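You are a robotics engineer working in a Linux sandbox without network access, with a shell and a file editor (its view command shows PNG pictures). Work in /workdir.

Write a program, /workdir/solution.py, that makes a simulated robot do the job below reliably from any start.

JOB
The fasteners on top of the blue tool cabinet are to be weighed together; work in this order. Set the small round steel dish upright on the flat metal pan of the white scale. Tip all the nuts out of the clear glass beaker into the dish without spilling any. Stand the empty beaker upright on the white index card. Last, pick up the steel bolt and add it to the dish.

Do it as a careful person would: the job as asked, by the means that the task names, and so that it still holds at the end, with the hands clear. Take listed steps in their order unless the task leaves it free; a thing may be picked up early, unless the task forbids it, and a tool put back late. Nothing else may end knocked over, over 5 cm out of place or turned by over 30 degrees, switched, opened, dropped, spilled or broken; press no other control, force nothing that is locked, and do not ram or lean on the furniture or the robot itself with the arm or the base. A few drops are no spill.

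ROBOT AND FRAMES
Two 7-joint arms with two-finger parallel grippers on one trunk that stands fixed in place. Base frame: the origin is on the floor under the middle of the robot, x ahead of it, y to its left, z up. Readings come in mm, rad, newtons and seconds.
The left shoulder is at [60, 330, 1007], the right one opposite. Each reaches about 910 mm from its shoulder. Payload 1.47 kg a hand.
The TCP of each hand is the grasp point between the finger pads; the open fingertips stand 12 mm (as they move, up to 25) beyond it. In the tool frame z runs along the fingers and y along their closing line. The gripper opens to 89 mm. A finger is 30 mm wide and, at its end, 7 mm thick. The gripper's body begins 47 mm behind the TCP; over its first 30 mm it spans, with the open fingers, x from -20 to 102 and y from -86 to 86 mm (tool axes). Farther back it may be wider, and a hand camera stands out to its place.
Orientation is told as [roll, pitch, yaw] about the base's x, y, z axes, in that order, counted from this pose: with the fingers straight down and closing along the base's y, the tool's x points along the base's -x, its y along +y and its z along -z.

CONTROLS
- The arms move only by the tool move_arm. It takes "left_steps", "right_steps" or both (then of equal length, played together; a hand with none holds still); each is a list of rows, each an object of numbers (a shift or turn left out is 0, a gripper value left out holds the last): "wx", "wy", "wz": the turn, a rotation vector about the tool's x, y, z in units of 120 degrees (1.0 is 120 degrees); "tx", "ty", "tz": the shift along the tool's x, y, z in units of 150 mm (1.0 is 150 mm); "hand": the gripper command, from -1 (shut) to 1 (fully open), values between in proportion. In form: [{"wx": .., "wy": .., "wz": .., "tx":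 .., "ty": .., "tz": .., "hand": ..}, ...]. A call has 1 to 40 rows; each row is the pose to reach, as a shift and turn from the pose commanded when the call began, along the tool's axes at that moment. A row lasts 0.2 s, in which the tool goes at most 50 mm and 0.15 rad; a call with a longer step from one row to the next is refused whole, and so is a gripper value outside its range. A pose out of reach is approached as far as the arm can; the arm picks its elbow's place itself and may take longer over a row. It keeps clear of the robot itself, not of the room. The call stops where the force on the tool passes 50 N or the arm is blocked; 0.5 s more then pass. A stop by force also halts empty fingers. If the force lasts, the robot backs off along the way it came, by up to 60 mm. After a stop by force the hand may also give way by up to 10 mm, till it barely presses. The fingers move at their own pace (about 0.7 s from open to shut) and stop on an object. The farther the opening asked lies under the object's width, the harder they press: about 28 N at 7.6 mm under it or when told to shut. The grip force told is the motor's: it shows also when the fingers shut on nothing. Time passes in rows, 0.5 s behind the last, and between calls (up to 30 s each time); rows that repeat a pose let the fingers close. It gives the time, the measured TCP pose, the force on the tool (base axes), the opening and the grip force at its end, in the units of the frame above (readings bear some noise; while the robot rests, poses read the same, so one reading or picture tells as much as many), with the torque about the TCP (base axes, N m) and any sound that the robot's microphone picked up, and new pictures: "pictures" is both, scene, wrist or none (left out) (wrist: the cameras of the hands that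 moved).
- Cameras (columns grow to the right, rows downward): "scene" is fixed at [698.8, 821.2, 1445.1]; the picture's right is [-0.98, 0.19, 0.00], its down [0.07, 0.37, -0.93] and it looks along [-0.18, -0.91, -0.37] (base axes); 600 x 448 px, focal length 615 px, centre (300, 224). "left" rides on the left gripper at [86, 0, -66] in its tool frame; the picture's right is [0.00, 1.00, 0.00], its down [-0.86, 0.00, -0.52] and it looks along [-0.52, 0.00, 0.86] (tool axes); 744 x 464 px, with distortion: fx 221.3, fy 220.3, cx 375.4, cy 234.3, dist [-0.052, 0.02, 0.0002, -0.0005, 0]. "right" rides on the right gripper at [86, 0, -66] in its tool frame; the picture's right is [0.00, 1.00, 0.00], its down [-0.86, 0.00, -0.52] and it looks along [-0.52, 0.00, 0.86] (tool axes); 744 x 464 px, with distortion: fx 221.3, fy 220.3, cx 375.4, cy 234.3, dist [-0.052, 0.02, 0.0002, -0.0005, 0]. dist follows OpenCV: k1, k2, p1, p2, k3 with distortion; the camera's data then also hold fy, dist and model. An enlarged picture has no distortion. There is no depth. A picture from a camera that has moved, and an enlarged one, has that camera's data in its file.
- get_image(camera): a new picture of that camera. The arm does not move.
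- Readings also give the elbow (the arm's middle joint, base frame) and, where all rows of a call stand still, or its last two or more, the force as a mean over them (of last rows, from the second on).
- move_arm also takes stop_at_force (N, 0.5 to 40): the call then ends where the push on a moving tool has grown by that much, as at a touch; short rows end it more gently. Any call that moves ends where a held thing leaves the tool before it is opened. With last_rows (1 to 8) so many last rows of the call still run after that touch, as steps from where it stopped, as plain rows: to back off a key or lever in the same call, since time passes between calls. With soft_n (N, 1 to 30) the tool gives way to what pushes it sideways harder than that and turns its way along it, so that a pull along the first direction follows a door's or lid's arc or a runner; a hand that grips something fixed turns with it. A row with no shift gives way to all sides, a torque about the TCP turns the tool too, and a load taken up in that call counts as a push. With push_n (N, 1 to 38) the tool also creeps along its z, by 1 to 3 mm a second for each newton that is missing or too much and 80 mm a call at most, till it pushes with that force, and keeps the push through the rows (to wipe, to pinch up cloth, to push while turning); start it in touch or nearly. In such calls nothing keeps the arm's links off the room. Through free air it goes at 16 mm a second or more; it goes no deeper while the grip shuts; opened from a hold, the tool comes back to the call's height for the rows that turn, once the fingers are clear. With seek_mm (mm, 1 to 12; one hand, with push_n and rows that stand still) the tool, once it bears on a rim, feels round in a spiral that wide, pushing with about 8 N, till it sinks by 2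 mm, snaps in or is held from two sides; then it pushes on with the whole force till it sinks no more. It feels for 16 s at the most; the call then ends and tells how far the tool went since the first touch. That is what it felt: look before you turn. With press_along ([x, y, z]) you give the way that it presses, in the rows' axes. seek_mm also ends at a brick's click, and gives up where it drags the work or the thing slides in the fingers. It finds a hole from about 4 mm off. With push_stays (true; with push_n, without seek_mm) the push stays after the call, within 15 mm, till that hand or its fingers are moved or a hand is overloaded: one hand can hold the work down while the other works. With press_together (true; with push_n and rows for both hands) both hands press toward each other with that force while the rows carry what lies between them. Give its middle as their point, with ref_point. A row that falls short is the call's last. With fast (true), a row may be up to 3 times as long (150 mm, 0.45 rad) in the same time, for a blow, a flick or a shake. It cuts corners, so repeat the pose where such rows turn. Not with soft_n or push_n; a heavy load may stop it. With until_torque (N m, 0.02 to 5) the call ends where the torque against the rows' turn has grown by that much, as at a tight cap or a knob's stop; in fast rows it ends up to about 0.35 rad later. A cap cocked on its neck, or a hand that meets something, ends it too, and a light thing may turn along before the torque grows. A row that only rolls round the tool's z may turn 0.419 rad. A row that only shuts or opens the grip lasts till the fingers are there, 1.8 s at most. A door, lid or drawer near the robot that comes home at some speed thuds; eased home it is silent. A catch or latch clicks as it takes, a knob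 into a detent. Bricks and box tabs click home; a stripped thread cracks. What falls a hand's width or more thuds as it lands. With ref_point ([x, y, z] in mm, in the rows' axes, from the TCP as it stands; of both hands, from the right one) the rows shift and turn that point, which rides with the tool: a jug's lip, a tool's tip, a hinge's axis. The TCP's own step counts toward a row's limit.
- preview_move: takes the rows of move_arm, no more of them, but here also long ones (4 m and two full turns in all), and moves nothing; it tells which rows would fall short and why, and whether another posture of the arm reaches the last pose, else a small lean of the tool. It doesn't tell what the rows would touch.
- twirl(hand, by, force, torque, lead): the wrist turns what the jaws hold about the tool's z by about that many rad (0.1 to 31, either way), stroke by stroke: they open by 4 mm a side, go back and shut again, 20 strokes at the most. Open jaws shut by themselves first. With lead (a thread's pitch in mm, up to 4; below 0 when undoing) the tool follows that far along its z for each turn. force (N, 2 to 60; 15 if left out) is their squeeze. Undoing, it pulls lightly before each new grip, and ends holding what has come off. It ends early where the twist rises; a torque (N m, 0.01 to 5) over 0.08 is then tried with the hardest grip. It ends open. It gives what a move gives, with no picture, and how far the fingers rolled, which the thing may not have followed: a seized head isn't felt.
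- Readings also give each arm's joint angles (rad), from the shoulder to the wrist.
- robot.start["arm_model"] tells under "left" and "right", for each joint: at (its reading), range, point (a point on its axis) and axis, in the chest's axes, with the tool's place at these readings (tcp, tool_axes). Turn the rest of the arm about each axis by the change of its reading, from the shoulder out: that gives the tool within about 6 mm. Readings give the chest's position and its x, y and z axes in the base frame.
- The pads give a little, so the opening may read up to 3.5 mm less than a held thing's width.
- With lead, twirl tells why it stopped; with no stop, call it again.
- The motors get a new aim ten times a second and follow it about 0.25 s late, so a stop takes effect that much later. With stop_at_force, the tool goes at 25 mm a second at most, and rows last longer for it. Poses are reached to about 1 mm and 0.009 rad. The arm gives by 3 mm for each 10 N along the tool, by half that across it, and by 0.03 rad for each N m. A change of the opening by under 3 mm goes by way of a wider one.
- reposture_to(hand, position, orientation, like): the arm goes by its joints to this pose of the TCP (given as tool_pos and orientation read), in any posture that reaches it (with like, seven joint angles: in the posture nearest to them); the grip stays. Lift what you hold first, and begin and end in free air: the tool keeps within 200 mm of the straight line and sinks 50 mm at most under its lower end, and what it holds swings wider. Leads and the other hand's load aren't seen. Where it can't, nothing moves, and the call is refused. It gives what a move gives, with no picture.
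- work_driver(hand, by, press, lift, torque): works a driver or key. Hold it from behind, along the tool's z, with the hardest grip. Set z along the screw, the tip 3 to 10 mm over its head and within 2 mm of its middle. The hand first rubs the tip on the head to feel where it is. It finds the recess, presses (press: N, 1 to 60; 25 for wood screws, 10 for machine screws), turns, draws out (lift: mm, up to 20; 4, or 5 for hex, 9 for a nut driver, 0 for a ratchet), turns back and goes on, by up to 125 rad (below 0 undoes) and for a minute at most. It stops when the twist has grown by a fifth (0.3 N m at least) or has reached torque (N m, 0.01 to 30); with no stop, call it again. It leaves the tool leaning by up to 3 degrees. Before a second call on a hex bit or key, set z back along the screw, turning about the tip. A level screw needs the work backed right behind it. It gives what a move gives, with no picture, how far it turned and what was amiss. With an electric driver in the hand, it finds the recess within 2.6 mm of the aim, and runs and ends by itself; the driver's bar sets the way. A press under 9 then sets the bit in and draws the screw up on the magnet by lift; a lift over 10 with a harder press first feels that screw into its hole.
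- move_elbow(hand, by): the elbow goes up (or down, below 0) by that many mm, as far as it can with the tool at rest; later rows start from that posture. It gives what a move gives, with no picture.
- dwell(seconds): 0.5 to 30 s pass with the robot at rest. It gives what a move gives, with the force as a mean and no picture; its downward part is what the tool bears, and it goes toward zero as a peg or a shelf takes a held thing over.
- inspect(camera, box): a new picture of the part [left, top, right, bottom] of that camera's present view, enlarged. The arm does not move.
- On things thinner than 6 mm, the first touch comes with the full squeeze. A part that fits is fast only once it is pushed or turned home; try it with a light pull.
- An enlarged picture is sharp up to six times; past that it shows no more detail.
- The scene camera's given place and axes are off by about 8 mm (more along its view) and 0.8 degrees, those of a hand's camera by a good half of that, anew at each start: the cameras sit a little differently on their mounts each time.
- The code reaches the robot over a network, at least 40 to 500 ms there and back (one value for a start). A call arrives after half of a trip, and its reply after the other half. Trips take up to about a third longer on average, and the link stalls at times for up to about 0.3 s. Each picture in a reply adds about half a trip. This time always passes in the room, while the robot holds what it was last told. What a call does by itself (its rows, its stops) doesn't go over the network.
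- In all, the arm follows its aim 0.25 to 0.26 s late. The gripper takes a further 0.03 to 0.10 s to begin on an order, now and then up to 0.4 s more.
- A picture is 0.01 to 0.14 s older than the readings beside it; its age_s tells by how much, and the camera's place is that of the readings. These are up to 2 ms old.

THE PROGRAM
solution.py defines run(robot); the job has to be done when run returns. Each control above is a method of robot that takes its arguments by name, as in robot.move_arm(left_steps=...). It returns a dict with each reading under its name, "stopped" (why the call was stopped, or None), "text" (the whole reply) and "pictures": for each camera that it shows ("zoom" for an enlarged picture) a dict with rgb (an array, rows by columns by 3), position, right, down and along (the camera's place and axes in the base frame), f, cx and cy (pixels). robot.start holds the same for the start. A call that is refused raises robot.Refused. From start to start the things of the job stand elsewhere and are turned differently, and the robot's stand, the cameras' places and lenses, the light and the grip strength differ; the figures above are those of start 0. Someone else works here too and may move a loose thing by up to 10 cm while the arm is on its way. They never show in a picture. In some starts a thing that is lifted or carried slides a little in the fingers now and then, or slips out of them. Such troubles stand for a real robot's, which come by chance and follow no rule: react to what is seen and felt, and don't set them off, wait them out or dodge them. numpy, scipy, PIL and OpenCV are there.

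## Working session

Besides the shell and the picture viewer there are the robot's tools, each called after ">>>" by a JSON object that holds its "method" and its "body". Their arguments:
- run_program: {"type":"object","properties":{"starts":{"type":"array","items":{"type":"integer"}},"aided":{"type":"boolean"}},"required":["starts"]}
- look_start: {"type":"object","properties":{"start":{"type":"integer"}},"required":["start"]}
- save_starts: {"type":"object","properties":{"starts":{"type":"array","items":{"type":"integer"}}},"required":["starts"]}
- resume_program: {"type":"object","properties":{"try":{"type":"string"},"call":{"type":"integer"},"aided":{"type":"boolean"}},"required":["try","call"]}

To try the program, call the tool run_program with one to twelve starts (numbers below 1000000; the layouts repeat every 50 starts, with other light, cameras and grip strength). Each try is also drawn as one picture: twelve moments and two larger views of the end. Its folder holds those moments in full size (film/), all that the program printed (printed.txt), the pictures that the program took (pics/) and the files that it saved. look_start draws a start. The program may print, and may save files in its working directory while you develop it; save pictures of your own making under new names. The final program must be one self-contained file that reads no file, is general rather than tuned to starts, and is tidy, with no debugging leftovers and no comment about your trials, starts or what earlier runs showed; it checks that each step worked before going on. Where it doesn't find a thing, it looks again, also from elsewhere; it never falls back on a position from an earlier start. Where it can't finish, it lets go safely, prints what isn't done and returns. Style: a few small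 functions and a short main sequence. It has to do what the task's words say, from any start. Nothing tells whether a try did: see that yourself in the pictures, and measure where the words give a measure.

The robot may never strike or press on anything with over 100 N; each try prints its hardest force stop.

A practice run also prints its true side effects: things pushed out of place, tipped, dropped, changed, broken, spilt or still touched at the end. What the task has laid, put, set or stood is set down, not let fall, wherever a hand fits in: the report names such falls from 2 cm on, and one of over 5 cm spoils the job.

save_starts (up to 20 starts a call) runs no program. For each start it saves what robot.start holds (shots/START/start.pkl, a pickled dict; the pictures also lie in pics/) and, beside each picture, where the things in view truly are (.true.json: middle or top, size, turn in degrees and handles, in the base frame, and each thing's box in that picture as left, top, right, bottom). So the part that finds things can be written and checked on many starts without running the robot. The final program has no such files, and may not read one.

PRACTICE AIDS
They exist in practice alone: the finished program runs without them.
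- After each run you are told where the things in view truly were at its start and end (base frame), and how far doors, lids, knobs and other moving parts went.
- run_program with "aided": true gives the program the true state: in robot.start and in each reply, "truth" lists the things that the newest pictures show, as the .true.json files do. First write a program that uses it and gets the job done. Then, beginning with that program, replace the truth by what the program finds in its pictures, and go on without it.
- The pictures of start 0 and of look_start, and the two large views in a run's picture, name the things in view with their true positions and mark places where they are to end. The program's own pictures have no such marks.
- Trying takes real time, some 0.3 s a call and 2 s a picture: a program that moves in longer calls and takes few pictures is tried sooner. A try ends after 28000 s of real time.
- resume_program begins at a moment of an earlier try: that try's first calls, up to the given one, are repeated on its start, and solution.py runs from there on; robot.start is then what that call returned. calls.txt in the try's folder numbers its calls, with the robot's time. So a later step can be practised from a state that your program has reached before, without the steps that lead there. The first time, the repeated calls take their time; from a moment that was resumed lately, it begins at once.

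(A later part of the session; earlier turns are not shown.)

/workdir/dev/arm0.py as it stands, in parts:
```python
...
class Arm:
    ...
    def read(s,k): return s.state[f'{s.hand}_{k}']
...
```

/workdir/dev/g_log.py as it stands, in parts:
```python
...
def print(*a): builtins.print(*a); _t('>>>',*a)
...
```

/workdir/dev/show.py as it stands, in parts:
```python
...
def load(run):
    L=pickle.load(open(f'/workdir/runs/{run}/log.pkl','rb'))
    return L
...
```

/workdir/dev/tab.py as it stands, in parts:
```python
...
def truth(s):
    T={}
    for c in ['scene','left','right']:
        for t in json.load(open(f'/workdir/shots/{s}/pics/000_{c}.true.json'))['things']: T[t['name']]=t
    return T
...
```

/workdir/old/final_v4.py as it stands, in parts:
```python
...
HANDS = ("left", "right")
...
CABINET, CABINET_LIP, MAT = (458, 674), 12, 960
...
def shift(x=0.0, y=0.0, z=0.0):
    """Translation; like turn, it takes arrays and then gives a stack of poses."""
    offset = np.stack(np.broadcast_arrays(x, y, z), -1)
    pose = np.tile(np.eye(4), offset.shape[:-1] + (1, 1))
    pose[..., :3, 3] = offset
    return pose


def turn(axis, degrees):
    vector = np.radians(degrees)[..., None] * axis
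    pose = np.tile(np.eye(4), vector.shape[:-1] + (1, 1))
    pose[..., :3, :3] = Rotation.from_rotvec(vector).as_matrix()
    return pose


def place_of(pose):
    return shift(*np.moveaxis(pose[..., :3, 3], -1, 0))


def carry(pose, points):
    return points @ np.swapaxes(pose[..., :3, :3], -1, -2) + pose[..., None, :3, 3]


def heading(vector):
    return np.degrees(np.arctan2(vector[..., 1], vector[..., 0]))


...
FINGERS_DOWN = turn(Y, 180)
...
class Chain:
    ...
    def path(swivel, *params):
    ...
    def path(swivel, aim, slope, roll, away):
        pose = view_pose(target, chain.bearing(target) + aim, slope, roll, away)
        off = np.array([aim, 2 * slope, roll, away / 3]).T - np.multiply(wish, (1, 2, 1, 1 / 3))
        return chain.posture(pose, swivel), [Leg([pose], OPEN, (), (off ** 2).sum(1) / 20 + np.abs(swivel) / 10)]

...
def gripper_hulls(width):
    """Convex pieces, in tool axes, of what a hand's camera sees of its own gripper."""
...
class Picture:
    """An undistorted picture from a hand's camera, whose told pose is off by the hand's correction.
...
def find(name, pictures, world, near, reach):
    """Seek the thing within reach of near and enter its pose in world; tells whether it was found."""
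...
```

```bash
cd /workdir && cat parts/d_vision.py; ls; ls dev; cat dev/mk.sh; cat dev/p_bolt.py; cat dev/h_bolt.py
```

```text
# ---------------------------------------------------------------- pictures

CAMERA_SPREAD, FAINT_EDGE = (3, 3, 5, 0.4, 0.4, 0.4), 0.012


def sample(image, pixels):
    """The image's values at pixels; zero outside it."""
    flat = np.nan_to_num(pixels, nan=-9).astype(np.float32).reshape(-1, pixels.shape[-2], 2)
    return cv2.remap(image, flat, None, cv2.INTER_LINEAR).reshape(pixels.shape[:-1] + image.shape[2:])


def blur(image, sigma):
    return cv2.GaussianBlur(image, (0, 0), sigma)


def nudge(values):
    """The pose of a shift and a rotation vector in degrees."""
    return shift(*np.moveaxis(values[..., :3], -1, 0)) @ turn(values[..., 3:], 1.0)


def gripper_hulls(width):
    """Convex pieces, in tool axes, of what a hand's camera sees of its own gripper."""
    tip, hulls = fingertip(width), [grid((-24, 32), (-52, 52), (-47, -60))]
    for side in (-1, 1):
        hulls.append(grid((-16, 16), side * (width / 2 + np.array([0, 9])), (tip - 2, tip - 42)))
        hulls.append(np.vstack([grid((-17, 17), side * (width / 2 + np.array([0, 25])), (tip - 37, tip - 56)),
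                                grid((-17, 17), side * np.array([15, 60]), [-72])]))
    return hulls


class Picture:
    """An undistorted picture from a hand's camera, whose told pose is off by the hand's correction.

    free marks what is not hidden; edges holds the doubled direction of the edges, whatever their contrast.
    """

    def __init__(self, data, correction, hidden):
        self.rgb, self.focal, self.centre = data["rgb"], data["f"], np.array([data["cx"], data["cy"]])
        axes = Rotation.from_matrix(np.transpose([data["right"], data["down"], data["along"]]))
        self.told, self.correction = shift(*data["position"]) @ turn(axes.as_rotvec(True), 1.0), correction
        self.free = np.ones(self.rgb.shape[:2], np.float32)
        self.free = self.without(hidden)
        gray = blur(self.rgb.mean(2, dtype=np.float32), 0.7) + 15
        dx, dy = (cv2.Sobel(gray, -1, *order, scale=1 / 8) for order in ((1, 0), (0, 1)))
        energy = blur(dx * dx + dy * dy, 1)
        energy += 2 * np.median(energy) + (FAINT_EDGE * blur(gray, 3)) ** 2
        self.edges = blur(np.dstack([dx * dx - dy * dy, 2 * dx * dy]), 1) / energy[..., None]

    @property
    def pose(self):
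        return self.told @ self.correction

    def project(self, points):
        local = carry(np.linalg.inv(self.pose), points)
        return self.centre + self.focal * local[..., :2] / np.where(local[..., 2:] > 5, local[..., 2:], np.nan)

    def without(self, hulls):
        """The free part of the picture, less the silhouettes of the convex hulls."""
        free = self.free.copy()
        for pixels in map(self.project, hulls):
            pixels = np.clip(pixels[np.isfinite(pixels[:, 0])], -9999, 9999).astype(np.int32)
            if len(pixels):
                cv2.fillConvexPoly(free, cv2.convexHull(pixels), 0)
                cv2.polylines(free, [cv2.convexHull(pixels)], True, 0, 5)
        return free


def matched_rays(pictures):
    """For each two pictures, the rays to the features that both show."""
    sift, features = cv2.SIFT_create(1500, contrastThreshold=0.01, enable_precise_upscale=True), []
    for picture in pictures:
        spots, looks = sift.detectAndCompute(picture.rgb, np.uint8(picture.free))
        if len(spots) > 10:
            rays = (np.array([spot.pt for spot in spots]) - picture.centre) / picture.focal
            features.append((picture, np.c_[rays, np.ones(len(rays))], np.sqrt(looks / looks.sum(1, keepdims=True))))
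    for (a, rays_a, looks_a), (b, rays_b, looks_b) in combinations(features, 2):
        sure = [best for best, second in cv2.BFMatcher().knnMatch(looks_a, looks_b, 2)
                if best.distance < 0.75 * second.distance]
        if sure and distance(a.told, b.told) > 40:
            yield a, b, rays_a[[match.queryIdx for match in sure]], rays_b[[match.trainIdx for match in sure]]


def ray_misses(a, b, rays_a, rays_b):
    """By how many pixels the matched rays of two pictures miss each other."""
    relative = np.linalg.inv(a.pose) @ b.pose
    essential = np.cross(relative[:3, 3], relative[:3, :3].T).T
    lines_a, lines_b = rays_b @ essential.T, rays_a @ essential
    slopes = np.hstack([lines_a[:, :2] / a.focal, lines_b[:, :2] / b.focal])
    return (rays_a * lines_a).sum(1) / np.linalg.norm(slopes, axis=1)


def calibrate(pictures, corrections):
    """Set the cameras' corrections such that the rays to matched features meet."""
    def misses(values, pairs):
        for correction, change in zip(corrections, nudge(values.reshape(-1, 6) * CAMERA_SPREAD)):
            correction[:] = change
        return np.concatenate([0.3 * values] + [ray_misses(*pair) for pair in pairs])

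    matches, values = list(matched_rays(pictures)), np.zeros(6 * len(corrections))
    for limit in (12, 2, 1):
        near = [np.abs(ray_misses(*pair)) < limit for pair in matches]
        pairs = [(a, b, rays_a[keep], rays_b[keep]) for (a, b, rays_a, rays_b), keep in zip(matches, near)]
        values = least_squares(misses, values, args=(pairs,), loss="soft_l1", f_scale=0.3).x
        misses(values, [])


# ---------------------------------------------------------------- outlines
# An outline is a pair of point sets: points on a thing's edges, and the same a little farther along them.

def ring(radius, height, count):
    angles = np.arange(count) * 360 / count
    return np.stack([turn(Z, angles + ahead)[:, :3, 0] * radius + Z * height for ahead in (0, 1)])


def line(start, end, count):
    parts = np.linspace(0.08, 0.92, count)[:, None]
    return np.stack([start + (parts + ahead) * np.subtract(end, start) for ahead in (0, 0.005)])


def rectangle(middle, size, count):
    corners = np.array([(-1, -1, 0), (1, -1, 0), (1, 1, 0), (-1, 1, 0)]) * (*size, 0) / 2 + middle
    return np.hstack([line(corners[k - 1], corners[k], count) for k in range(4)])


OUTLINES = {
    "cabinet": np.hstack([rectangle((0, 0, 10), CABINET, 25), rectangle((0, 0, 12), np.subtract(CABINET, 18), 25)]),
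    "pan": np.hstack([rectangle((0, 0, -2), PAN, 12), rectangle((150, -40, -15), (31, 110), 3),
                      line((177, -129, -17), (177, 129, -17), 12)]),
    "dish": np.hstack([ring(74.7, 41.5, 56), ring(63.5, 12, 28)]),
    "beaker": np.hstack([ring(34.4, 94, 48), ring(33.1, -1, 24)]),
    "card": rectangle((0, 0, 2), CARD, 12),
    "bolt": np.hstack([line((-24, side, 9), (24, side, 9), 10) for side in (-5, 5)]),
    "nut": np.hstack([ring(4.5, 11, 14), ring(9.3, 11, 14)])}


def agreement(pictures, outline, poses, slack=0.3):
    """For each pose, how well the outline lies on the pictures' edges, give or take slack pixels; 1 at best."""
    total = seen = 0
    for picture in pictures:
        pixels, ahead = (picture.project(carry(poses, points)) for points in outline)
        x, y = np.moveaxis(np.nan_to_num(ahead - pixels, nan=1), -1, 0)
        edges, free = sample(blur(picture.edges, slack), pixels), sample(picture.free, pixels)
        across = (edges[..., 0] * (y * y - x * x) - edges[..., 1] * 2 * x * y) / (x * x + y * y + 1e-9)
        total, seen = total + (free * across).mean(-1), seen + free.mean(-1)
    return total / np.maximum(seen, 0.6 * len(pictures) ** 0.7)


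def settle(pictures, outline, pose, spread, count=200):
    """The score and pose of the outline's best fit near pose; spread tells how far it may be shifted and turned."""
    values = RANDOM.normal(size=(5 * count, 6))
    for slack in (3, 2, 1.5, 1, 1, 1):
        scores = agreement(pictures, outline, pose @ nudge(values * spread), slack) - 0.002 * (values ** 2).sum(1)
        best = values[np.argsort(-scores)[:count // 10]]
        values = RANDOM.multivariate_normal(best.mean(0), 1.5 * np.cov(best.T), count)
    pose = pose @ nudge(best.mean(0) * spread)
    return agreement(pictures, outline, pose[None])[0], pose


# ---------------------------------------------------------------- patches
# A patch is a rectangle that stands out from its border in a view from straight above.

def inside(points, pose, size):
    return (np.abs((points - pose[:3, 3]) @ pose[:3, :2]) < np.divide(size, 2)).all(-1)


def lattice(centre, reach, step):
    """A square of level points round the place of centre."""
    steps = np.arange(-(reach // step), reach // step + 1) * step
    return grid(steps, steps, [0]).reshape(len(steps), -1, 3) + centre[:3, 3]


def top_view(pictures, points, patch, hulls, wanted, known):
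    """The pictures' joint verdict, from -1 to 1, on whether each wanted point belongs to the patch.

    Hidden points of the known place count neither way, lest a half hidden patch seem to have moved.
    """
    total = seen = np.zeros(points.shape[:2], np.float32)
    for picture in pictures:
        pixels = picture.project(points)
        free = (sample(picture.without(hulls), pixels) > 0.99) & wanted
        if free.any():
            light = np.log(sample(picture.rgb, pixels) + np.float32(15))
            total, seen = total + free * np.clip(patch.verdict(light, free), -1, 1), seen + free
    unseen = patch.unseen * (known is None or ~inside(points, known, patch.size))
    return np.where(seen > 0, total / np.maximum(seen, 1), np.float32(unseen))


def mat_not_rim(light, free):
    colour = light[..., 2] - light[..., 0]
    blue = np.clip((colour - np.median(colour[free]) - 0.1) / 0.2, 0, 1)
    dark = np.clip((np.percentile(light[free], 70) - 0.6 - light.mean(-1)) / 0.3, 0, 1)
    return (1 - blue) * dark - blue


def lighter_than_mat(by):
    """Goes by the red channel, in which the cabinet's blue rim is as dark as the mat."""
    return lambda light, free: (light[..., 0] - np.percentile(light[..., 0][free], 20) - by) / 0.2


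def rougher_than_pan(light, free):
    gray, weight = light.mean(-1), np.float32(free)
    smooth = blur(gray * weight, 2) / (blur(weight, 2) + 1e-6)
    return blur(np.abs(gray - smooth) * weight, 1) / 0.05 - 1


Patch = namedtuple("Patch", "size border height step verdict unseen")
PATCHES = {
    "cabinet": Patch(np.subtract(CABINET, 20), 10, CABINET_LIP, 6, mat_not_rim, 0),
    "pan": Patch((290, 262), 20, 50, 5, lighter_than_mat(0.5), 0),
    "card": Patch(CARD, 8, 2, 3, lighter_than_mat(0.8), 0),
    "bolt": Patch((BOLT_LENGTH, 11), 7, 12, 2, lighter_than_mat(0.45), -0.6),
    "bolt on pan": Patch((60, 18), 7, 9, 2, rougher_than_pan, -0.6)}


def best_patch(field, points, patch, yaws):
    """The score and pose of the rectangle that best holds the field's high values, with low ones along its border."""
    step = points[1, 0, 0] - points[0, 0, 0]
    local, best = lattice(np.eye(4), np.hypot(*patch.size) / 2 + 1.5 * patch.border, step), (-1, None)
    for yaw in yaws:
        beyond = (np.abs(local @ turn(Z, yaw)[:3, :2]) - np.divide(patch.size, 2)).max(-1)
        core, wide = (np.clip(0.5 - (beyond - margin) / step, 0, 1) for margin in (0, patch.border))
        kernel = (core / core.sum() - (wide - core) / (wide - core).sum()) / 2
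        scores = cv2.filter2D(field, -1, kernel, borderType=cv2.BORDER_CONSTANT)
        peak = np.unravel_index(scores.argmax(), scores.shape)
        if scores[peak] > best[0]:
            best = scores[peak], shift(*points[peak]) @ turn(Z, yaw)
    return best


def find_patch(patch, pictures, near, reach, hulls=(), ground=None, known=None):
    """The score and pose of the patch on the level of near, within the rectangle ground; coarsely, then finely."""
    radius = np.hypot(*patch.size) / 2 + patch.border
    yaw_step, pose = np.degrees(2 * patch.step / radius), near @ shift(z=patch.height)
    for step, yaws in ((patch.step, np.arange(-90, 90, yaw_step)), (patch.step / 2, np.linspace(-1, 1, 9) * yaw_step)):
        points = lattice(pose, reach + radius, step)
        wanted = ground is None or inside(points, *ground)
        field = top_view(pictures, points, patch, hulls, wanted, known)
        score, pose = best_patch(field, points, patch, heading(pose[:3, 0]) + yaws)
        reach = 10 * patch.step
    return score, pose @ shift(z=-patch.height)


# ---------------------------------------------------------------- finding the things

def hull(name, pose):
    """Points whose convex hull holds the thing; enough of them that some may lie behind a camera."""
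    if name in ("dish", "beaker"):
        radius, height = (DISH_RADIUS + 4, DISH_HEIGHT) if name == "dish" else (BEAKER_RADIUS + 3, BEAKER_HEIGHT)
        return carry(pose, np.vstack([ring(radius, 0, 16)[0], ring(radius, height, 16)[0]]))
    size, middle = {"pan": ((*SCALE, PAN_HEIGHT), (PAN_TO_SCALE, 0, -PAN_HEIGHT / 2)), "card": ((*CARD, 2), Z)}[name]
    return carry(pose, grid(*np.outer(np.add(size, (6, 6, 0)), np.linspace(-0.5, 0.5, 12))) + middle)


def hulls_of(world, *names):
    return [hull(name, world[name]) for name in names if name in world]


def mat_of(world):
    return world["cabinet"], np.subtract(CABINET, 22)


def first(pair):
    return pair[0]


def sweep(pictures, outline, poses, slack):
    """The score and the one of many poses at which the outline fits best."""
    scores = np.concatenate([agreement(pictures, outline, part, slack) for part in np.array_split(poses, 4)])
    return scores.max(), poses[scores.argmax()]


def disc(radius, step, yaws=(0,)):
    """Level poses that fill a circle, each with all the yaws."""
    spots = lattice(np.eye(4), radius, step).reshape(-1, 3)
    return (shift(*spots[np.linalg.norm(spots, axis=1) <= radius].T)[:, None] @ turn(Z, yaws)).reshape(-1, 4, 4)


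def footholds(world, near, reach, step):
    """Upright poses round near, on the mat or on the pan."""
    spots = lattice(raised(near, MAT), reach, step).reshape(-1, 3)
    spots = spots[inside(spots, world["cabinet"], np.subtract(CABINET, 60))]
    spots[inside(spots, world["pan"], PAN), 2] += PAN_HEIGHT
    return shift(*spots.T)


def seek_cabinet(pictures, world, near, reach):
    score, pose = find_patch(PATCHES["cabinet"], pictures, near, reach)
    pose = pose @ turn(Z, 180.0 * (pose[:2, 0] @ pose[:2, 3] < 0))
    return score, settle(pictures, OUTLINES["cabinet"], pose, (4, 4, 0, 0, 0, 0.5))[1]


def seek_pan(pictures, world, near, reach):
    """The scale is nearly square, so the pan may lie towards any of its sides."""
    body = find_patch(PATCHES["pan"], pictures, raised(near, MAT), reach, (), mat_of(world))[1]
    yaws = np.add.outer((0, 90, 180, 270), np.arange(-12, 13, 3)).ravel()
    poses = body @ disc(60, 6, yaws) @ shift(-PAN_TO_SCALE, 0, PAN_HEIGHT)
    pose = sweep(pictures, OUTLINES["pan"][:, ::2], poses, 3)[1]
    return settle(pictures, OUTLINES["pan"], pose, (4, 4, 0, 0, 0, 1.5), 100)


def seek_round(name, pictures, world, near, reach):
    pose = sweep(pictures, OUTLINES[name][:, ::2], footholds(world, near, reach, 2 + reach / 130), 1.5)[1]
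    return settle(pictures, OUTLINES[name], pose, (2, 2, 0, 0, 0, 0), 100)


def seek_card(pictures, world, near, reach):
    patch = find_patch(PATCHES["card"], pictures, near, reach, hulls_of(world, "pan", "dish"), mat_of(world))[1]
    poses = [patch, world["card"]] if "card" in world else [patch]
    return max((settle(pictures, OUTLINES["card"], pose, (2, 2, 0, 0, 0, 1.5), 100) for pose in poses), key=first)


def seek_bolt(pictures, world, near, reach):
    """On the mat, or on the pan if it has fallen there; against the steel it scores lower."""
    hulls, pan = hulls_of(world, "dish", "beaker"), (world["pan"], np.subtract(PAN, 16))
    score, pose = find_patch(PATCHES["bolt on pan"], pictures, raised(near, MAT + PAN_HEIGHT), reach, hulls, pan)
    hulls += hulls_of(world, "pan", "card")
    on_mat = find_patch(PATCHES["bolt"], pictures, raised(near, MAT), reach, hulls, mat_of(world), world.get("bolt"))
    return max(on_mat, (1.6 * score, pose), key=first)


# For each thing the way to seek it, and the least score that counts as a find.
SEEKERS = {"cabinet": (seek_cabinet, 0.3), "pan": (seek_pan, 0.72), "dish": (partial(seek_round, "dish"), 0.5),
           "beaker": (partial(seek_round, "beaker"), 0.36), "card": (seek_card, 0.55), "bolt": (seek_bolt, 0.4)}


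def find(name, pictures, world, near, reach):
    """Seek the thing within reach of near and enter its pose in world; tells whether it was found."""
    seek, least = SEEKERS[name]
    score, pose = seek(pictures, world, near, reach)
    if score > least:
        world[name] = pose
    return score > least


def see_hold(picture, name, tool, hold):
    """The hold in which the picture shows the thing, which may have sagged between the pads; None if it shows none."""
    spread = {"dish": (5, 3, 5, 3, 7, 3), "beaker": (5, 1, 5, 1, 7, 1)}[name]
    outline, down = carry(np.linalg.inv(hold), OUTLINES[name]), tool[:3, 1] * tool[2, 1] - Z
    fits = [settle([picture], outline, shift(*sag * down) @ tool, spread, 400) for sag in range(0, 50, 12)]
    score, seeming = max(fits, key=first)
    return hold @ np.linalg.inv(seeming) @ tool if score > 0.55 else None


def shows_nut(picture, beaker):
    """Whether a nut lies on the bottom of the beaker."""
    return sweep([picture], OUTLINES["nut"], beaker @ disc(26, 1), 0.5)[0] > 0.56


def shows_stray_nut(pictures, world):
    """Whether a nut lies beside the dish, on the pan or on the mat."""
    views = [copy(picture) for picture in pictures]
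    for view in views:
        view.free = view.without(hulls_of(world, "dish", "beaker", "card"))
    return sweep(views, OUTLINES["nut"], footholds(world, world["dish"], 260, 2), 0.5)[0] > 0.5


def shows_bolt(pictures, dish):
    """Whether the bolt lies in the dish."""
    poses = disc(39, 1.5, np.arange(0, 180, 6))
    fits = np.linalg.norm(carry(poses, np.outer((-24, 24), X)), axis=-1).max(1) < 46
    return sweep(pictures, OUTLINES["bolt"], dish @ shift(z=DISH_FLOOR + 2) @ poses[fits], 1)[0] > 0.68
dev
final.py
old
parts
pics
runs
shots
solution.py
start0
arm0.py
base.py
corr.pkl
d_stub.py
d_vision_v1.py
dishes.py
e1.py
e2.py
ed.py
g_log.py
geo.py
h_bolt.py
h_fault.py
h_len.py
h_resume.py
lab.py
lab2.py
mk.sh
mk_aided.sh
mont.py
p1.py
p1f.py
p2.py
p_bolt.py
p_bolt2.py
plan_try.py
show.py
sift.pkl
sum.py
survey.pkl
tab.py
tr.sh
v1.py
verdict.py
vis0.py
cd /workdir
cat parts/a_geometry.py parts/b_plan.py parts/c_paths.py parts/d_vision.py parts/e_arm.py parts/f_job.py > final.py
if [ "$1" = final ]; then cp final.py solution.py; else cat final.py dev/g_log.py > solution.py; fi
python3 -m pyflakes final.py 2>/dev/null; python3 -c "import ast;ast.parse(open('solution.py').read())"; wc final.py; awk 'length>120' final.py
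"""which bolt grasp each version plans: python3 dev/p_bolt.py FILE [n random]"""
import sys,pickle,time
sys.path.insert(0,'/workdir/dev')
exec(open(sys.argv[1]).read())
from tab import truth
CAB={0:(0,0),1:(50,50),3:(0,-50),4:(50,50),11:(50,-50),13:(0,-50),16:(50,50),17:(50,-50),24:(0,-50),26:(50,50)}
def world_of(s,bolt=None):
    T=truth(s); w={}
    f=lambda n,z: shift(*(T[n].get('centre') or T[n]['top'])[:2],z)@turn(Z,T[n]['yaw'])
    w['card']=f('card',960); w['bolt']=f('bolt',960); w['pan']=f('bench scale pan',1030)@turn(Z,90)
    w['dish']=place_of(w['pan']); w['beaker']=place_of(w['card'])
    dx,dy=CAB.get(s,(0,0)); w['cabinet']=shift(612+dx,20+dy,960)
    return w
def plan(s,w):
    st=pickle.load(open(f'/workdir/shots/{s}/start.pkl','rb'))
    out=[]
    for h in HANDS:
        ch=Chain(st,h)
        for H in HANDLINGS[2:]:
            p=plan_pick(ch,PARKED,w,H,[INTO_DISH],[])
            if p: out.append((p.cost,h,p))
    if not out: return 'NONE'
    c,h,p=min(out,key=lambda t:t[0]); ends=p.handling.opening>50
    wd=58 if ends else 10
    spots=grid((-29,29),[0],[5]) if ends else grid([0],[0],[7])
    e=carry(np.linalg.inv(p.hold),spots)
    return f"{'ENDS ' if ends else 'shank'} {h[0]} cost {c:4.0f} slant {np.degrees(np.arccos(-p.hold[2,2])):3.0f} x {np.abs(e[:,0]).max():4.1f} cover {fingertip(wd)-e[:,2].max():4.1f}"
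cases=[]
w=world_of(26); w['pan']=shift(677,190,1030); w['dish']=shift(670,181,1030); w['beaker']=w['card']=shift(582,-224,960); w['bolt']=shift(756,-50,960)@turn(Z,-45); cases.append(('36',26,w))
w=world_of(17); w['pan']=shift(710,140,1030); w['dish']=shift(701,130,1030); w['beaker']=w['card']=shift(499,-218,960); w['bolt']=shift(455,71,960)@turn(Z,94); cases.append(('48',17,w))
rng=np.random.default_rng(1)
while len(cases)<int(sys.argv[2]):
    s=int(rng.choice([0,1,3,4,11,13,16,17,24,26])); w=world_of(s)
    loc=shift(rng.uniform(-215,215),rng.uniform(-320,320))@turn(Z,rng.uniform(0,360))
    w['bolt']=w['cabinet']@loc
    pts=carry(w['bolt'],grid(np.linspace(-29,29,5),(-8,8),[5]))
    d=things_distance(pts,w,['bolt']).min()
    if 1<d<(30 if len(cases)%2 else 999) and distance(w['bolt'],w['card'])>90: cases.append((f'{s} at {loc[0,3]:.0f},{loc[1,3]:.0f} yaw {heading(loc[:3,0])%180:.0f} gap {d:.0f}',s,w))
for name,s,w in cases: print(f'{name:34s}',plan(s,w),flush=True)

# ---- development only: skip the beaker; the bolt is taken up several times
_steps=steps_left
def steps_left(cell): return [s for s in _steps(cell) if s not in (pour_nuts,stand_beaker_on_card)]
```

```bash
cd /workdir && ls runs | tail -30; cat dev/tr.sh; cat dev/g_log.py; cat dev/tab.py; cat dev/ed.py; ls shots | wc -l; cat dev/p_bolt2.py | head -40
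```

```text
022_start248
023_start236
024_start236
025_start251
025_start257
025_start262
025_start269
025_start274
025_start281
025_start283
025_start286
025_start290
025_start294
025_start298
025_start299
026_start294
027_start257
028_start302
028_start305
028_start307
028_start313
028_start318
028_start323
028_start328
028_start333
028_start337
028_start341
028_start344
028_start346
029_start333
# compact trace: sh dev/tr.sh RUN [from-call] [to-call]
awk -v a=${2:-0} -v b=${3:-9999} '/^#/{n=substr($1,2)+0} n>=a&&n<=b' runs/$1/trace.txt | grep -v "survey/views\|~ nuts\| pic[0-9]" | sed 's/ q \[[^]]*\]//; s/\.0\([],]\)/\1/g; s/ t=[0-9.]*$//; s/set_dish_on_scale/dish/; s/stand_beaker_on_card/stand/; s/^      /  /' | cut -c1-150

# ======== development only ========
import pickle
np.set_printoptions(precision=1,suppress=True,linewidth=220)
LOG=[]; TRUTH={}
import builtins
_TR=open('trace.txt','w')
def _t(*a): builtins.print(*a,file=_TR,flush=True)
def print(*a): builtins.print(*a); _t('>>>',*a)
NAMES={'steel parts dish':'dish','lab beaker':'beaker','card':'card','bolt':'bolt','bench scale pan':'pan'}
def _truth(r):
    nuts=[]
    for t in r.get('truth') or []:
        n=NAMES.get(t['name'])
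        if t['name']=='nut': nuts.append([int(v) for v in t['centre']])
        if n:
            c=t.get('centre') or t['top']; o=TRUTH.get(n)
            if o and (np.linalg.norm(np.subtract(c,o.get('centre') or o['top']))>2.5 or abs(t.get('tilt',0)-o.get('tilt',0))>2): _t('      ~',n,[int(v) for v in c],'yaw',t['yaw'],'tilt',t.get('tilt'))
            TRUTH[n]=t
    if nuts and nuts!=TRUTH.get('nuts'):
        TRUTH['nuts']=nuts
        if r.get('pictures'): _t('      ~ nuts',nuts)
class _Spy:
    def __init__(s,robot): s._r=robot; s.start=robot.start; s.Refused=robot.Refused; s.n=0; s.last=dict(robot.start); _truth(robot.start)
    def __getattr__(s,k):
        f=getattr(s._r,k)
        def g(**kw):
            import sys
            fr=sys._getframe(1); names=[]
            while fr and fr.f_code.co_name!='run': names.append(fr.f_code.co_name); fr=fr.f_back
            tag='/'.join(n for n in names[::-1] if n not in('call','work_round','<listcomp>','<genexpr>','move','look'))
            s.n+=1
            try: r=f(**kw)
            except s.Refused as ex:
                _t(f'#{s.n} {tag} REFUSED {ex}',{a:b for a,b in kw.items() if 'steps' not in a}); builtins.print('refused',tag); s.n-=1; raise
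            s.last.update(r)
            h=kw.get('hand') or kw.get('camera') or ('left' if 'left_steps' in kw else 'right')
            if k in('inspect','get_image'):
                p=list(r['pictures'].values())[0]
                pose=shift(*s.last[h+'_tool_pos']) if h!='scene' else np.eye(4)
                if h!='scene': pose[:3,:3]=Rotation.from_euler('xyz',s.last[h+'_orientation']).as_matrix(); pose=pose@FINGERS_DOWN
                _truth(r)
                LOG.append(dict(call=s.n,tag=tag,cam=h,pic=p,tool=pose,w=s.last.get(h+'_gripper_width'),truth=dict(TRUTH),clock=s.last['clock']))
                _t(f"#{s.n} pic{len(LOG)-1} {tag} {h} f={p['f']:.0f}")
            else:
                extra=[l for l in r['text'].split('\n') if not l.startswith(('left_','right_','chest','clock','left joints','right joints','stopped in row'))]
                st=r['stopped'] and ('TOUCH' if 'as much as was asked' in r['stopped'] else 'STOPPED '+r['stopped'])
                _t(f"#{s.n} {r.get('clock')} {tag} {h[0]} {r.get(h+'_tool_pos')} F {r.get(h+'_contact_force')} w {r.get(h+'_gripper_width')} q {np.round(r.get(h+'_joint angles',[]),1).tolist()} {st or ''} {extra or ''}")
                if st and st!='TOUCH' and 'left the tool' not in st or extra and not st: builtins.print(s.n,tag,st,extra)
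                _truth(r)
            return r
        return g
_find=find
def find(name,pictures,world,near,reach):
    import time; t0=time.time(); msg=''; ok=False; w0=dict(world)
    seek,least=SEEKERS[name]
    score,pose=seek(pictures,world,near,reach); ok=score>least
    msg+=f' {score:.2f} {pose[:3,3].round(0).tolist()} yaw {heading(pose[:3,0]):.0f}'
    if ok: world[name]=pose
    t=TRUTH.get(name); err=''
    if t: err=' err %.0f'%np.hypot(*(pose[:2,3]-(t.get('centre') or t['top'])[:2]))
    LOG[-1].setdefault('finds',[]).append(dict(name=name,n=len(pictures),world=w0,near=near,reach=reach,score=score,pose=pose,ok=ok,corr=pictures[-1].correction.copy()))
    _t(f'      find {name} n={len(pictures)}{msg}{err} {"" if ok else "NOT FOUND"} t={time.time()-t0:.1f}')
    return ok
_settle=settle
_ALL=[]
def settle(*a,**k):
    r=_settle(*a,**k); _ALL.append(r[0]); return r
_see=see_hold
def see_hold(picture,name,tool,hold):
    _ALL.clear(); h0=_see(picture,name,tool,hold); h=hold if h0 is None else h0; P=tool@np.linalg.inv(h)
    LOG[-1]['hold']=(name,hold,h,max(_ALL),picture.correction.copy())
    _t(f'      hold {name} {max(_ALL):.2f} change {gap(hold,h)[0].round(0).tolist()} {np.degrees(gap(hold,h)[1]).round(0).tolist()} foot {P[:3,3].round(0).tolist()} tilt {np.degrees(np.arccos(min(P[2,2],1))):.0f}')
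    return h0
_sweep=sweep
def sweep(*a):
    global _SW
    _SW=_sweep(*a); return _SW
_sn,_sb=shows_nut,shows_bolt
def shows_nut(*a):
    r=_sn(*a); _t(f'      nut {_SW[0]:.2f}'); return r
def shows_bolt(*a):
    r=_sb(*a); _t(f'      indish {_SW[0]:.2f} n={len(a[0])}'); return r
_pp=plan_pick
def plan_pick(chain,joints,world,handling,routes,tried):
    p=_pp(chain,joints,world,handling,routes,tried); name=handling.name
    LOG[-1].setdefault('plans',[]).append(dict(name=name,world=dict(world),joints=joints,y=chain.shoulder[1]))
    _t(f'      plan {name} {handling.opening} y={chain.shoulder[1]:.0f}',p and f'cost {p.cost:.0f} z {p.hold[:3,2].round(2).tolist()} {[v.round(0).tolist() for v in p.variants.values()]} skew {(heading(p.hold[:3,1])+45)%90-45:.0f} aside {np.linalg.norm(p.aside[:3,3]):.0f}')
    return p
_run=run
def run(robot):
    try: _run(_Spy(robot))
    finally:
        if TRUTH.get('dish'):
            c=TRUTH['dish']['centre']; _t('END nuts',[[int(np.hypot(n[0]-c[0],n[1]-c[1])),n[2]] for n in TRUTH.get('nuts',[])])
        for e in LOG: e['pic']=dict(e['pic'],rgb=cv2.imencode('.png',e['pic']['rgb'])[1])
        pickle.dump({k:robot.start[k] for k in ('arm_model','chest position')},open('model.pkl','wb'))
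        pickle.dump(LOG,open('log.pkl','wb'))
import pickle,json,numpy as np,sys,glob,os
def truth(s):
    T={}
    for c in ['scene','left','right']:
        for t in json.load(open(f'/workdir/shots/{s}/pics/000_{c}.true.json'))['things']: T[t['name']]=t
    return T
if __name__=='__main__':
  for s in sorted(int(x) for x in os.listdir('/workdir/shots')):
    d=pickle.load(open(f'/workdir/shots/{s}/start.pkl','rb'))
    T=truth(s)
    f=lambda k: (str([int(v) for v in T[k].get('centre',T[k].get('top'))])+'@%d'%T[k]['yaw']) if k in T else None
    print(s,'L',np.round(d['left_tool_pos']).astype(int),'R',np.round(d['right_tool_pos']).astype(int),'pan',f('bench scale pan'),'dish',f('steel parts dish'),'bk',f('lab beaker'),'card',f('card'),'bolt',f('bolt'))
    for k in T:
        if k not in ('bench scale pan','steel parts dish','lab beaker','card','bolt','index card','nut dish','bench scale'): print('     ',T[k])
P={k[0]:'/workdir/parts/%s.py'%k for k in ('a_geometry','b_plan','c_paths','d_vision','e_arm','f_job')}
P['g']='/workdir/dev/g_log.py'
def sub(k,a,b):
    s=open(P[k]).read(); assert s.count(a)==1,(k,s.count(a),a); open(P[k],'w').write(s.replace(a,b))
def cut(k,a,b,new):
    s=open(P[k]).read(); i=s.index(a); j=s.index(b,i) if b else len(s); open(P[k],'w').write(s[:i]+new+s[j:])
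30
"""which bolt grasp each version plans: python3 dev/p_bolt.py FILE [n random]"""
import sys,pickle,time
sys.path.insert(0,'/workdir/dev')
exec(open(sys.argv[1]).read())
from tab import truth
CAB={0:(0,0),1:(50,50),3:(0,-50),4:(50,50),11:(50,-50),13:(0,-50),16:(50,50),17:(50,-50),24:(0,-50),26:(50,50)}
def world_of(s,bolt=None):
    T=truth(s); w={}
    f=lambda n,z: shift(*(T[n].get('centre') or T[n]['top'])[:2],z)@turn(Z,T[n]['yaw'])
    w['card']=f('card',960); w['bolt']=f('bolt',960); w['pan']=f('bench scale pan',1030)@turn(Z,90)
    w['dish']=place_of(w['pan']); w['beaker']=place_of(w['card'])
    dx,dy=CAB.get(s,(0,0)); w['cabinet']=shift(612+dx,20+dy,960)
    return w
def plan(s,w):
    st=pickle.load(open(f'/workdir/shots/{s}/start.pkl','rb'))
    out=[]
    for h in HANDS:
        ch=Chain(st,h)
        for H in HANDLINGS[2:]:
            p=plan_pick(ch,PARKED,w,H,[INTO_DISH],[])
            if p: out.append((p.cost,h,p))
    if not out: return 'NONE'
    c,h,p=min(out,key=lambda t:t[0]); ends=p.handling.opening>50
    wd=58 if ends else 10
    spots=grid((-29,29),[0],[5]) if ends else grid([0],[0],[7])
    e=carry(np.linalg.inv(p.hold),spots)
    return f"{'ENDS ' if ends else 'shank'} {h[0]} cost {c:4.0f} slant {np.degrees(np.arccos(-p.hold[2,2])):3.0f} x {np.abs(e[:,0]).max():4.1f} cover {fingertip(wd)-e[:,2].max():4.1f}"

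rng=np.random.default_rng(int(sys.argv[3])); n=0
while n<int(sys.argv[2]):
    s=int(rng.choice([0,1,3,4,11,13,16,17,24,26])); w=world_of(s)
    loc=shift(rng.uniform(-170,40),rng.uniform(-190,100))@turn(Z,rng.uniform(0,360))
    w['bolt']=raised(w['pan']@loc,960)
    pts=carry(w['bolt'],np.vstack([grid((-29,-22),(-8,8),[5]),grid((0,29),(-5,5),[5])]))
    d=box_distance(pts,w['pan']@shift(32,0,-70),(295,270,70)).min()
    if -1<d<5 and things_distance(pts,w,['bolt','pan']).min()>0 and inside(pts,w['cabinet'],CABINET).all() and distance(w['bolt'],w['card'])>90:
        n+=1; print(f'{s:2d} at {loc[0,3]:4.0f},{loc[1,3]:4.0f} yaw {heading(loc[:3,0])%180:3.0f} gap {d:2.0f}',plan(s,w),flush=True)
```

```bash
cd /workdir && ls runs/*/log.pkl | awk -F/ '{print $2}' | tr '\n' ' '; echo; ls shots | tr '\n' ' '; echo; python3 - <<'E'
import json
for c in ['scene']:
    d=json.load(open(f'/workdir/shots/0/pics/000_{c}.true.json'))
    for t in d['things']: print(t)
E
ls runs/028_start333 runs/029_start333; df -h /workdir | tail -1
```

```text
003_start1 004_start1 005_start0 005_start2 005_start7 006_start10 006_start11 006_start3 006_start4 006_start5 006_start6 006_start8 006_start9 007_start12 007_start13 007_start5 008_start14 008_start15 008_start16 008_start17 008_start18 008_start19 008_start20 008_start21 008_start22 008_start23 009_start15 009_start23 009_start24 009_start25 009_start26 009_start27 009_start28 009_start29 010_start50 010_start51 010_start52 010_start53 010_start54 010_start55 010_start56 010_start57 010_start58 010_start59 010_start60 010_start61 011_start52 011_start53 011_start54 011_start62 011_start63 011_start64 011_start65 011_start66 011_start67 011_start68 012_start69 012_start70 012_start71 012_start72 013_start69 013_start71 013_start72 013_start73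 014_start74 014_start75 014_start76 015_start104 015_start107 015_start110 015_start121 015_start126 015_start77 015_start78 015_start79 016_start103 016_start125 016_start127 021_start148 021_start198 021_start98 027_start257 
0 1 10 11 12 13 14 15 16 17 18 19 2 20 21 22 23 24 25 26 27 28 29 3 4 5 6 7 8 9 
{'name': 'steel parts dish', 'centre': [716.0, -197.0, 981.0], 'size': [150.0, 146.0, 42.0], 'yaw': -59.0, 'tilt': 0, 'foot_top_z': [960.0, 1002.0], 'box': [137, 237, 223, 284]}
{'name': 'bench scale pan', 'top': [647.0, 190.0, 1030.0], 'size': [250.0, 220.0], 'yaw': -90.0}
{'name': 'lab beaker', 'centre': [567.0, -112.0, 1007.0], 'size': [75.0, 71.0, 95.0], 'yaw': 90.0, 'tilt': 0, 'foot_top_z': [960.0, 1055.0], 'box': [249, 229, 292, 298]}
{'name': 'card', 'top': [526.0, -225.0, 962.0], 'size': [120.0, 70.0], 'yaw': -1.0}
{'name': 'bolt', 'centre': [488.0, -80.0, 969.0], 'size': [58.0, 20.0, 17.0], 'yaw': -113.0, 'tilt': 0, 'foot_top_z': [960.0, 977.0], 'box': [311, 281, 325, 301]}
{'name': 'nut dish', 'top': [716.0, -197.0, 974.0], 'size': [94.0, 94.0], 'yaw': -59.0}
{'name': 'index card', 'centre': [526.0, -225.0, 961.0], 'size': [127.0, 76.0, 2.0], 'yaw': -177.0, 'tilt': 0, 'foot_top_z': [960.0, 962.0], 'box': [247, 248, 321, 267]}
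runs/028_start333:
calls.txt
film
film.png
pics
printed.txt
solution.py

runs/029_start333:
calls.txt
film
film.png
pics
printed.txt
solution.py
/dev/vda        252G  6.9G   75G   9% /
```

>>> {"method": "save_starts", "body": {"starts": [30,31,32,33,34,35,36,37,38,39,40,41,42,43,44,45,46,47,48,49]}}

```text
shots/30: start.pkl, pics/000_scene.true.json, pics/000_right.true.json, pics/000_left.true.json
shots/31: start.pkl, pics/000_scene.true.json, pics/000_right.true.json, pics/000_left.true.json
shots/32: start.pkl, pics/000_scene.true.json, pics/000_right.true.json, pics/000_left.true.json
shots/33: start.pkl, pics/000_scene.true.json, pics/000_right.true.json, pics/000_left.true.json
shots/34: start.pkl, pics/000_scene.true.json, pics/000_right.true.json, pics/000_left.true.json
shots/35: start.pkl, pics/000_scene.true.json, pics/000_right.true.json, pics/000_left.true.json
shots/36: start.pkl, pics/000_scene.true.json, pics/000_right.true.json, pics/000_left.true.json
shots/37: start.pkl, pics/000_scene.true.json, pics/000_right.true.json, pics/000_left.true.json
shots/38: start.pkl, pics/000_scene.true.json, pics/000_right.true.json, pics/000_left.true.json
shots/39: start.pkl, pics/000_scene.true.json, pics/000_right.true.json, pics/000_left.true.json
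shots/40: start.pkl, pics/000_scene.true.json, pics/000_right.true.json, pics/000_left.true.json
shots/41: start.pkl, pics/000_scene.true.json, pics/000_right.true.json, pics/000_left.true.json
shots/42: start.pkl, pics/000_scene.true.json, pics/000_right.true.json, pics/000_left.true.json
shots/43: start.pkl, pics/000_scene.true.json, pics/000_right.true.json, pics/000_left.true.json
shots/44: start.pkl, pics/000_scene.true.json, pics/000_right.true.json, pics/000_left.true.json
shots/45: start.pkl, pics/000_scene.true.json, pics/000_right.true.json, pics/000_left.true.json
shots/46: start.pkl, pics/000_scene.true.json, pics/000_right.true.json, pics/000_left.true.json
shots/47: start.pkl, pics/000_scene.true.json, pics/000_right.true.json, pics/000_left.true.json
shots/48: start.pkl, pics/000_scene.true.json, pics/000_right.true.json, pics/000_left.true.json
shots/49: start.pkl, pics/000_scene.true.json, pics/000_right.true.json, pics/000_left.true.json
```

```bash
cd /workdir && export OMP_NUM_THREADS=1 && cat > dev/worlds.py <<'E'
"""make dev/worlds.pkl: for each layout the true world and the arm model"""
import sys,pickle
sys.path.insert(0,'/workdir/dev')
exec(open('/workdir/old/final_v4.py').read())
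from tab import truth
W={}
for s in range(50):
    st=pickle.load(open(f'/workdir/shots/{s}/start.pkl','rb')); T=truth(s); w={}
    pics=[]
    for h in HANDS:
        d=dict(st['pictures'][h]); K=np.array([[d['f'],0,d['cx']],[0,d['fy'],d['cy']],[0,0,1]]); K2=K.copy(); K2[1,1]=K2[0,0]
        d['rgb']=cv2.undistort(d['rgb'],K,np.array(d['dist']),None,K2)
        pose=shift(*st[h+'_tool_pos']); pose[:3,:3]=Rotation.from_euler('xyz',st[h+'_orientation']).as_matrix(); pose=pose@FINGERS_DOWN
        pics.append(Picture(d,np.eye(4),[carry(pose,x) for x in gripper_hulls(89)]))
    ok=find('cabinet',pics,w,shift(400,0,MAT),500)
    f=lambda n,z: shift(*(T[n].get('centre') or T[n]['top'])[:2],z)@turn(Z,T[n]['yaw'])
    for k,n,z in (('card','card',960),('bolt','bolt',960),('dish','steel parts dish',960),('beaker','lab beaker',960),('pan','bench scale pan',1030)):
        if n in T: w[k]=f(n,z)
    w['pan']=w['pan']@turn(Z,90)
    for k in('dish','beaker'):
        if k in w: w[k]=place_of(w[k])
    W[s]=(w,{k:st[k] for k in('arm_model','chest position')})
    print(s,ok,{k:(*v[:2,3].round().astype(int).tolist(),int(heading(v[:3,0]))) for k,v in w.items()},flush=True)
pickle.dump(W,open('/workdir/dev/worlds.pkl','wb'))
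E
python3 dev/worlds.py
```

```text
0 True {'cabinet': (659, 24, 0), 'card': (526, -225, -1), 'bolt': (488, -80, -113), 'dish': (716, -197, 0), 'beaker': (567, -112, 0), 'pan': (647, 190, 0)}
1 True {'cabinet': (666, 68, 0), 'card': (499, -148, 87), 'bolt': (519, 75, -128), 'dish': (760, -27, 0), 'beaker': (601, -62, 0), 'pan': (681, 240, 0)}
2 True {'cabinet': (671, 20, 0), 'card': (704, -219, -167), 'bolt': (500, -18, -130), 'dish': (665, -70, 0), 'beaker': (485, -112, 0), 'pan': (565, 190, 0)}
3 True {'cabinet': (610, -30, 0), 'card': (528, -58, 7), 'bolt': (455, 45, -97), 'dish': (753, -231, 0), 'beaker': (557, -162, 0), 'pan': (637, 140, 0)}
4 True {'cabinet': (670, 75, -1), 'card': (685, -122, 161), 'bolt': (515, -100, -143), 'dish': (774, 41, 0), 'beaker': (528, -24, 0), 'pan': (608, 278, 0)}
5 True {'cabinet': (665, 16, 0), 'card': (527, -236, 148), 'bolt': (589, 9, 38), 'dish': (713, -65, 0), 'beaker': (582, -112, 0), 'pan': (662, 190, 0)}
6 True {'cabinet': (659, 19, 0), 'card': (502, -136, 84), 'bolt': (586, -31, 9), 'dish': (788, -154, 0), 'beaker': (596, -112, 0), 'pan': (676, 190, 0)}
7 True {'cabinet': (515, -489, -45), 'card': (245, -550, -118), 'bolt': (412, -357, 130), 'dish': (428, -603, 0), 'beaker': (362, -455, 0), 'pan': (625, -305, -45)}
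8 True {'cabinet': (668, 22, 0), 'card': (633, -230, -94), 'bolt': (537, 127, -134), 'dish': (810, -131, 0), 'beaker': (633, -112, 0), 'pan': (713, 190, 0)}
9 True {'cabinet': (666, 22, -1), 'card': (539, -238, 76), 'bolt': (519, 14, 40), 'dish': (713, -86, 0), 'beaker': (558, -112, 0), 'pan': (638, 190, 0)}
10 True {'cabinet': (619, 21, 0), 'card': (475, -64, 86), 'bolt': (423, 106, 105), 'dish': (766, -212, 0), 'beaker': (565, -112, 0), 'pan': (645, 190, 0)}
11 True {'cabinet': (663, -31, 0), 'card': (490, -280, -94), 'bolt': (675, -92, -139), 'dish': (683, -246, 0), 'beaker': (490, -162, 0), 'pan': (570, 140, 0)}
12 True {'cabinet': (668, 21, 0), 'card': (558, -234, -35), 'bolt': (490, 12, 106), 'dish': (764, -130, 0), 'beaker': (565, -112, 0), 'pan': (645, 190, 0)}
13 True {'cabinet': (668, -31, 0), 'card': (564, -284, -15), 'bolt': (481, 85, -31), 'dish': (729, -273, 0), 'beaker': (579, -162, 0), 'pan': (659, 140, 0)}
14 True {'cabinet': (672, 23, 0), 'card': (722, -228, -105), 'bolt': (540, 210, 109), 'dish': (797, -70, 0), 'beaker': (617, -112, 0), 'pan': (697, 190, 0)}
15 True {'cabinet': (668, 21, 0), 'card': (583, -217, -168), 'bolt': (493, 87, -46), 'dish': (762, -160, 0), 'beaker': (594, -112, 0), 'pan': (674, 190, 0)}
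16 True {'cabinet': (664, 69, 0), 'card': (614, -198, 86), 'bolt': (511, -111, 2), 'dish': (820, -45, 0), 'beaker': (602, -62, 0), 'pan': (682, 240, 0)}
17 True {'cabinet': (662, -25, 0), 'card': (501, -268, 84), 'bolt': (580, -14, -21), 'dish': (777, -198, 0), 'beaker': (528, -115, 0), 'pan': (608, 169, 0)}
18 True {'cabinet': (667, 18, 0), 'card': (532, -243, -31), 'bolt': (620, 6, -92), 'dish': (727, -158, 0), 'beaker': (485, -112, 0), 'pan': (565, 190, 0)}
19 True {'cabinet': (613, 17, 0), 'card': (441, -157, 85), 'bolt': (586, -16, -146), 'dish': (756, -146, 0), 'beaker': (553, -112, 0), 'pan': (633, 190, 0)}
20 True {'cabinet': (662, 13, 0), 'card': (614, -251, -17), 'bolt': (649, -24, 25), 'dish': (806, -96, 0), 'beaker': (563, -112, 0), 'pan': (643, 190, 0)}
21 True {'cabinet': (661, 22, 0), 'card': (518, -76, 163), 'bolt': (617, -245, 22), 'dish': (787, -163, 0), 'beaker': (633, -112, 0), 'pan': (713, 190, 0)}
22 True {'cabinet': (657, 24, 0), 'card': (663, -234, -12), 'bolt': (539, 5, -156), 'dish': (811, -88, 0), 'beaker': (499, -112, 0), 'pan': (579, 190, 0)}
23 True {'cabinet': (659, 18, 1), 'card': (631, -227, 157), 'bolt': (496, -183, 10), 'dish': (715, -66, 0), 'beaker': (559, -112, 0), 'pan': (639, 190, 0)}
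24 True {'cabinet': (618, -41, 0), 'card': (619, -324, 176), 'bolt': (438, 149, 136), 'dish': (748, -166, 0), 'beaker': (541, -162, 0), 'pan': (621, 140, 0)}
25 True {'cabinet': (662, 18, 0), 'card': (572, -228, -170), 'bolt': (519, 195, 117), 'dish': (790, -147, 0), 'beaker': (627, -112, 0), 'pan': (707, 190, 0)}
26 True {'cabinet': (663, 67, 0), 'card': (648, -191, -15), 'bolt': (642, -64, 99), 'dish': (810, -23, 0), 'beaker': (573, -62, 0), 'pan': (653, 240, 0)}
27 True {'cabinet': (664, 21, 0), 'card': (599, -206, 175), 'bolt': (495, -4, -31), 'dish': (795, -140, 0), 'beaker': (624, -112, 0), 'pan': (704, 190, 0)}
28 True {'cabinet': (654, 19, 0), 'card': (552, -236, -43), 'bolt': (496, 13, -177), 'dish': (776, -198, 0), 'beaker': (588, -112, 0), 'pan': (668, 190, 0)}
29 True {'cabinet': (661, 19, 0), 'card': (645, -239, 178), 'bolt': (468, 169, -108), 'dish': (822, -94, 0), 'beaker': (626, -112, 0), 'pan': (706, 190, 0)}
30 True {'cabinet': (610, -24, 0), 'card': (567, -239, -2), 'bolt': (516, 9, 8), 'dish': (763, -110, 0), 'beaker': (478, -125, 0), 'pan': (558, 177, 0)}
31 True {'cabinet': (668, -29, 0), 'card': (760, -290, 83), 'bolt': (542, 120, 135), 'dish': (771, -101, 0), 'beaker': (634, -162, 0), 'pan': (714, 140, 0)}
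32 True {'cabinet': (666, 118, 0), 'card': (488, -130, -94), 'bolt': (583, 34, -29), 'dish': (699, -132, 0), 'beaker': (488, -12, 0), 'pan': (568, 290, 0)}
33 True {'cabinet': (671, 20, 0), 'card': (564, -235, 8), 'bolt': (729, -7, 66), 'dish': (747, -198, 0), 'beaker': (608, -112, 0), 'pan': (688, 190, 0)}
34 True {'cabinet': (665, 125, 0), 'card': (766, -152, -2), 'bolt': (631, 69, 126), 'dish': (785, -18, 0), 'beaker': (595, -12, 0), 'pan': (675, 290, 0)}
35 True {'cabinet': (670, 113, 0), 'card': (548, -145, -12), 'bolt': (491, 183, 179), 'dish': (794, -141, 0), 'beaker': (608, -12, 0), 'pan': (688, 290, 0)}
36 True {'cabinet': (666, 23, 0), 'card': (582, -224, -159), 'bolt': (756, -50, -45), 'dish': (772, -197, 0), 'beaker': (597, -112, 0), 'pan': (677, 190, 0)}
37 True {'cabinet': (667, 20, 0), 'card': (525, -220, 103), 'bolt': (596, 57, 155), 'dish': (688, -135, 0), 'beaker': (528, -75, 0), 'pan': (608, 227, 0)}
38 True {'cabinet': (623, 16, 0), 'card': (535, -230, -17), 'bolt': (652, 7, 139), 'dish': (744, -240, 0), 'beaker': (578, -112, 0), 'pan': (658, 190, 0)}
39 True {'cabinet': (667, 71, 0), 'card': (545, -222, -3), 'bolt': (501, 27, 95), 'dish': (784, -61, 0), 'beaker': (610, -62, 0), 'pan': (690, 240, 0)}
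40 True {'cabinet': (617, 17, 0), 'card': (452, -156, -85), 'bolt': (434, 3, -79), 'dish': (758, -63, 0), 'beaker': (551, -112, 0), 'pan': (631, 190, 0)}
41 True {'cabinet': (660, 21, 0), 'card': (586, -221, 164), 'bolt': (520, -134, 121), 'dish': (820, -175, 0), 'beaker': (607, -112, 0), 'pan': (687, 190, 0)}
42 True {'cabinet': (618, -27, 0), 'card': (532, -277, 7), 'bolt': (439, -139, -141), 'dish': (707, -154, 0), 'beaker': (515, -162, 0), 'pan': (595, 140, 0)}
43 True {'cabinet': (672, 16, 0), 'card': (614, -221, 162), 'bolt': (504, -199, -89), 'dish': (770, -89, 0), 'beaker': (496, -112, 0), 'pan': (576, 190, 0)}
44 True {'cabinet': (666, 21, 0), 'card': (643, -236, -150), 'bolt': (595, -14, -179), 'dish': (795, -77, 0), 'beaker': (556, -112, 0), 'pan': (636, 190, 0)}
45 True {'cabinet': (668, 117, 0), 'card': (537, -131, -172), 'bolt': (614, 87, 123), 'dish': (745, -94, 0), 'beaker': (491, -12, 0), 'pan': (571, 290, 0)}
46 True {'cabinet': (615, -23, 0), 'card': (483, -290, -141), 'bolt': (432, -22, -46), 'dish': (744, -246, 0), 'beaker': (532, -162, 0), 'pan': (612, 140, 0)}
47 True {'cabinet': (607, -34, 0), 'card': (653, -296, 145), 'bolt': (637, -59, 52), 'dish': (759, -120, 0), 'beaker': (579, -162, 0), 'pan': (659, 140, 0)}
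48 True {'cabinet': (656, -23, 1), 'card': (499, -218, 100), 'bolt': (455, 71, 94), 'dish': (779, -241, 0), 'beaker': (630, -162, 0), 'pan': (710, 140, 0)}
49 True {'cabinet': (666, 21, 0), 'card': (535, -227, -174), 'bolt': (548, 28, 115), 'dish': (783, -155, 0), 'beaker': (622, -112, 0), 'pan': (702, 190, 0)}
```

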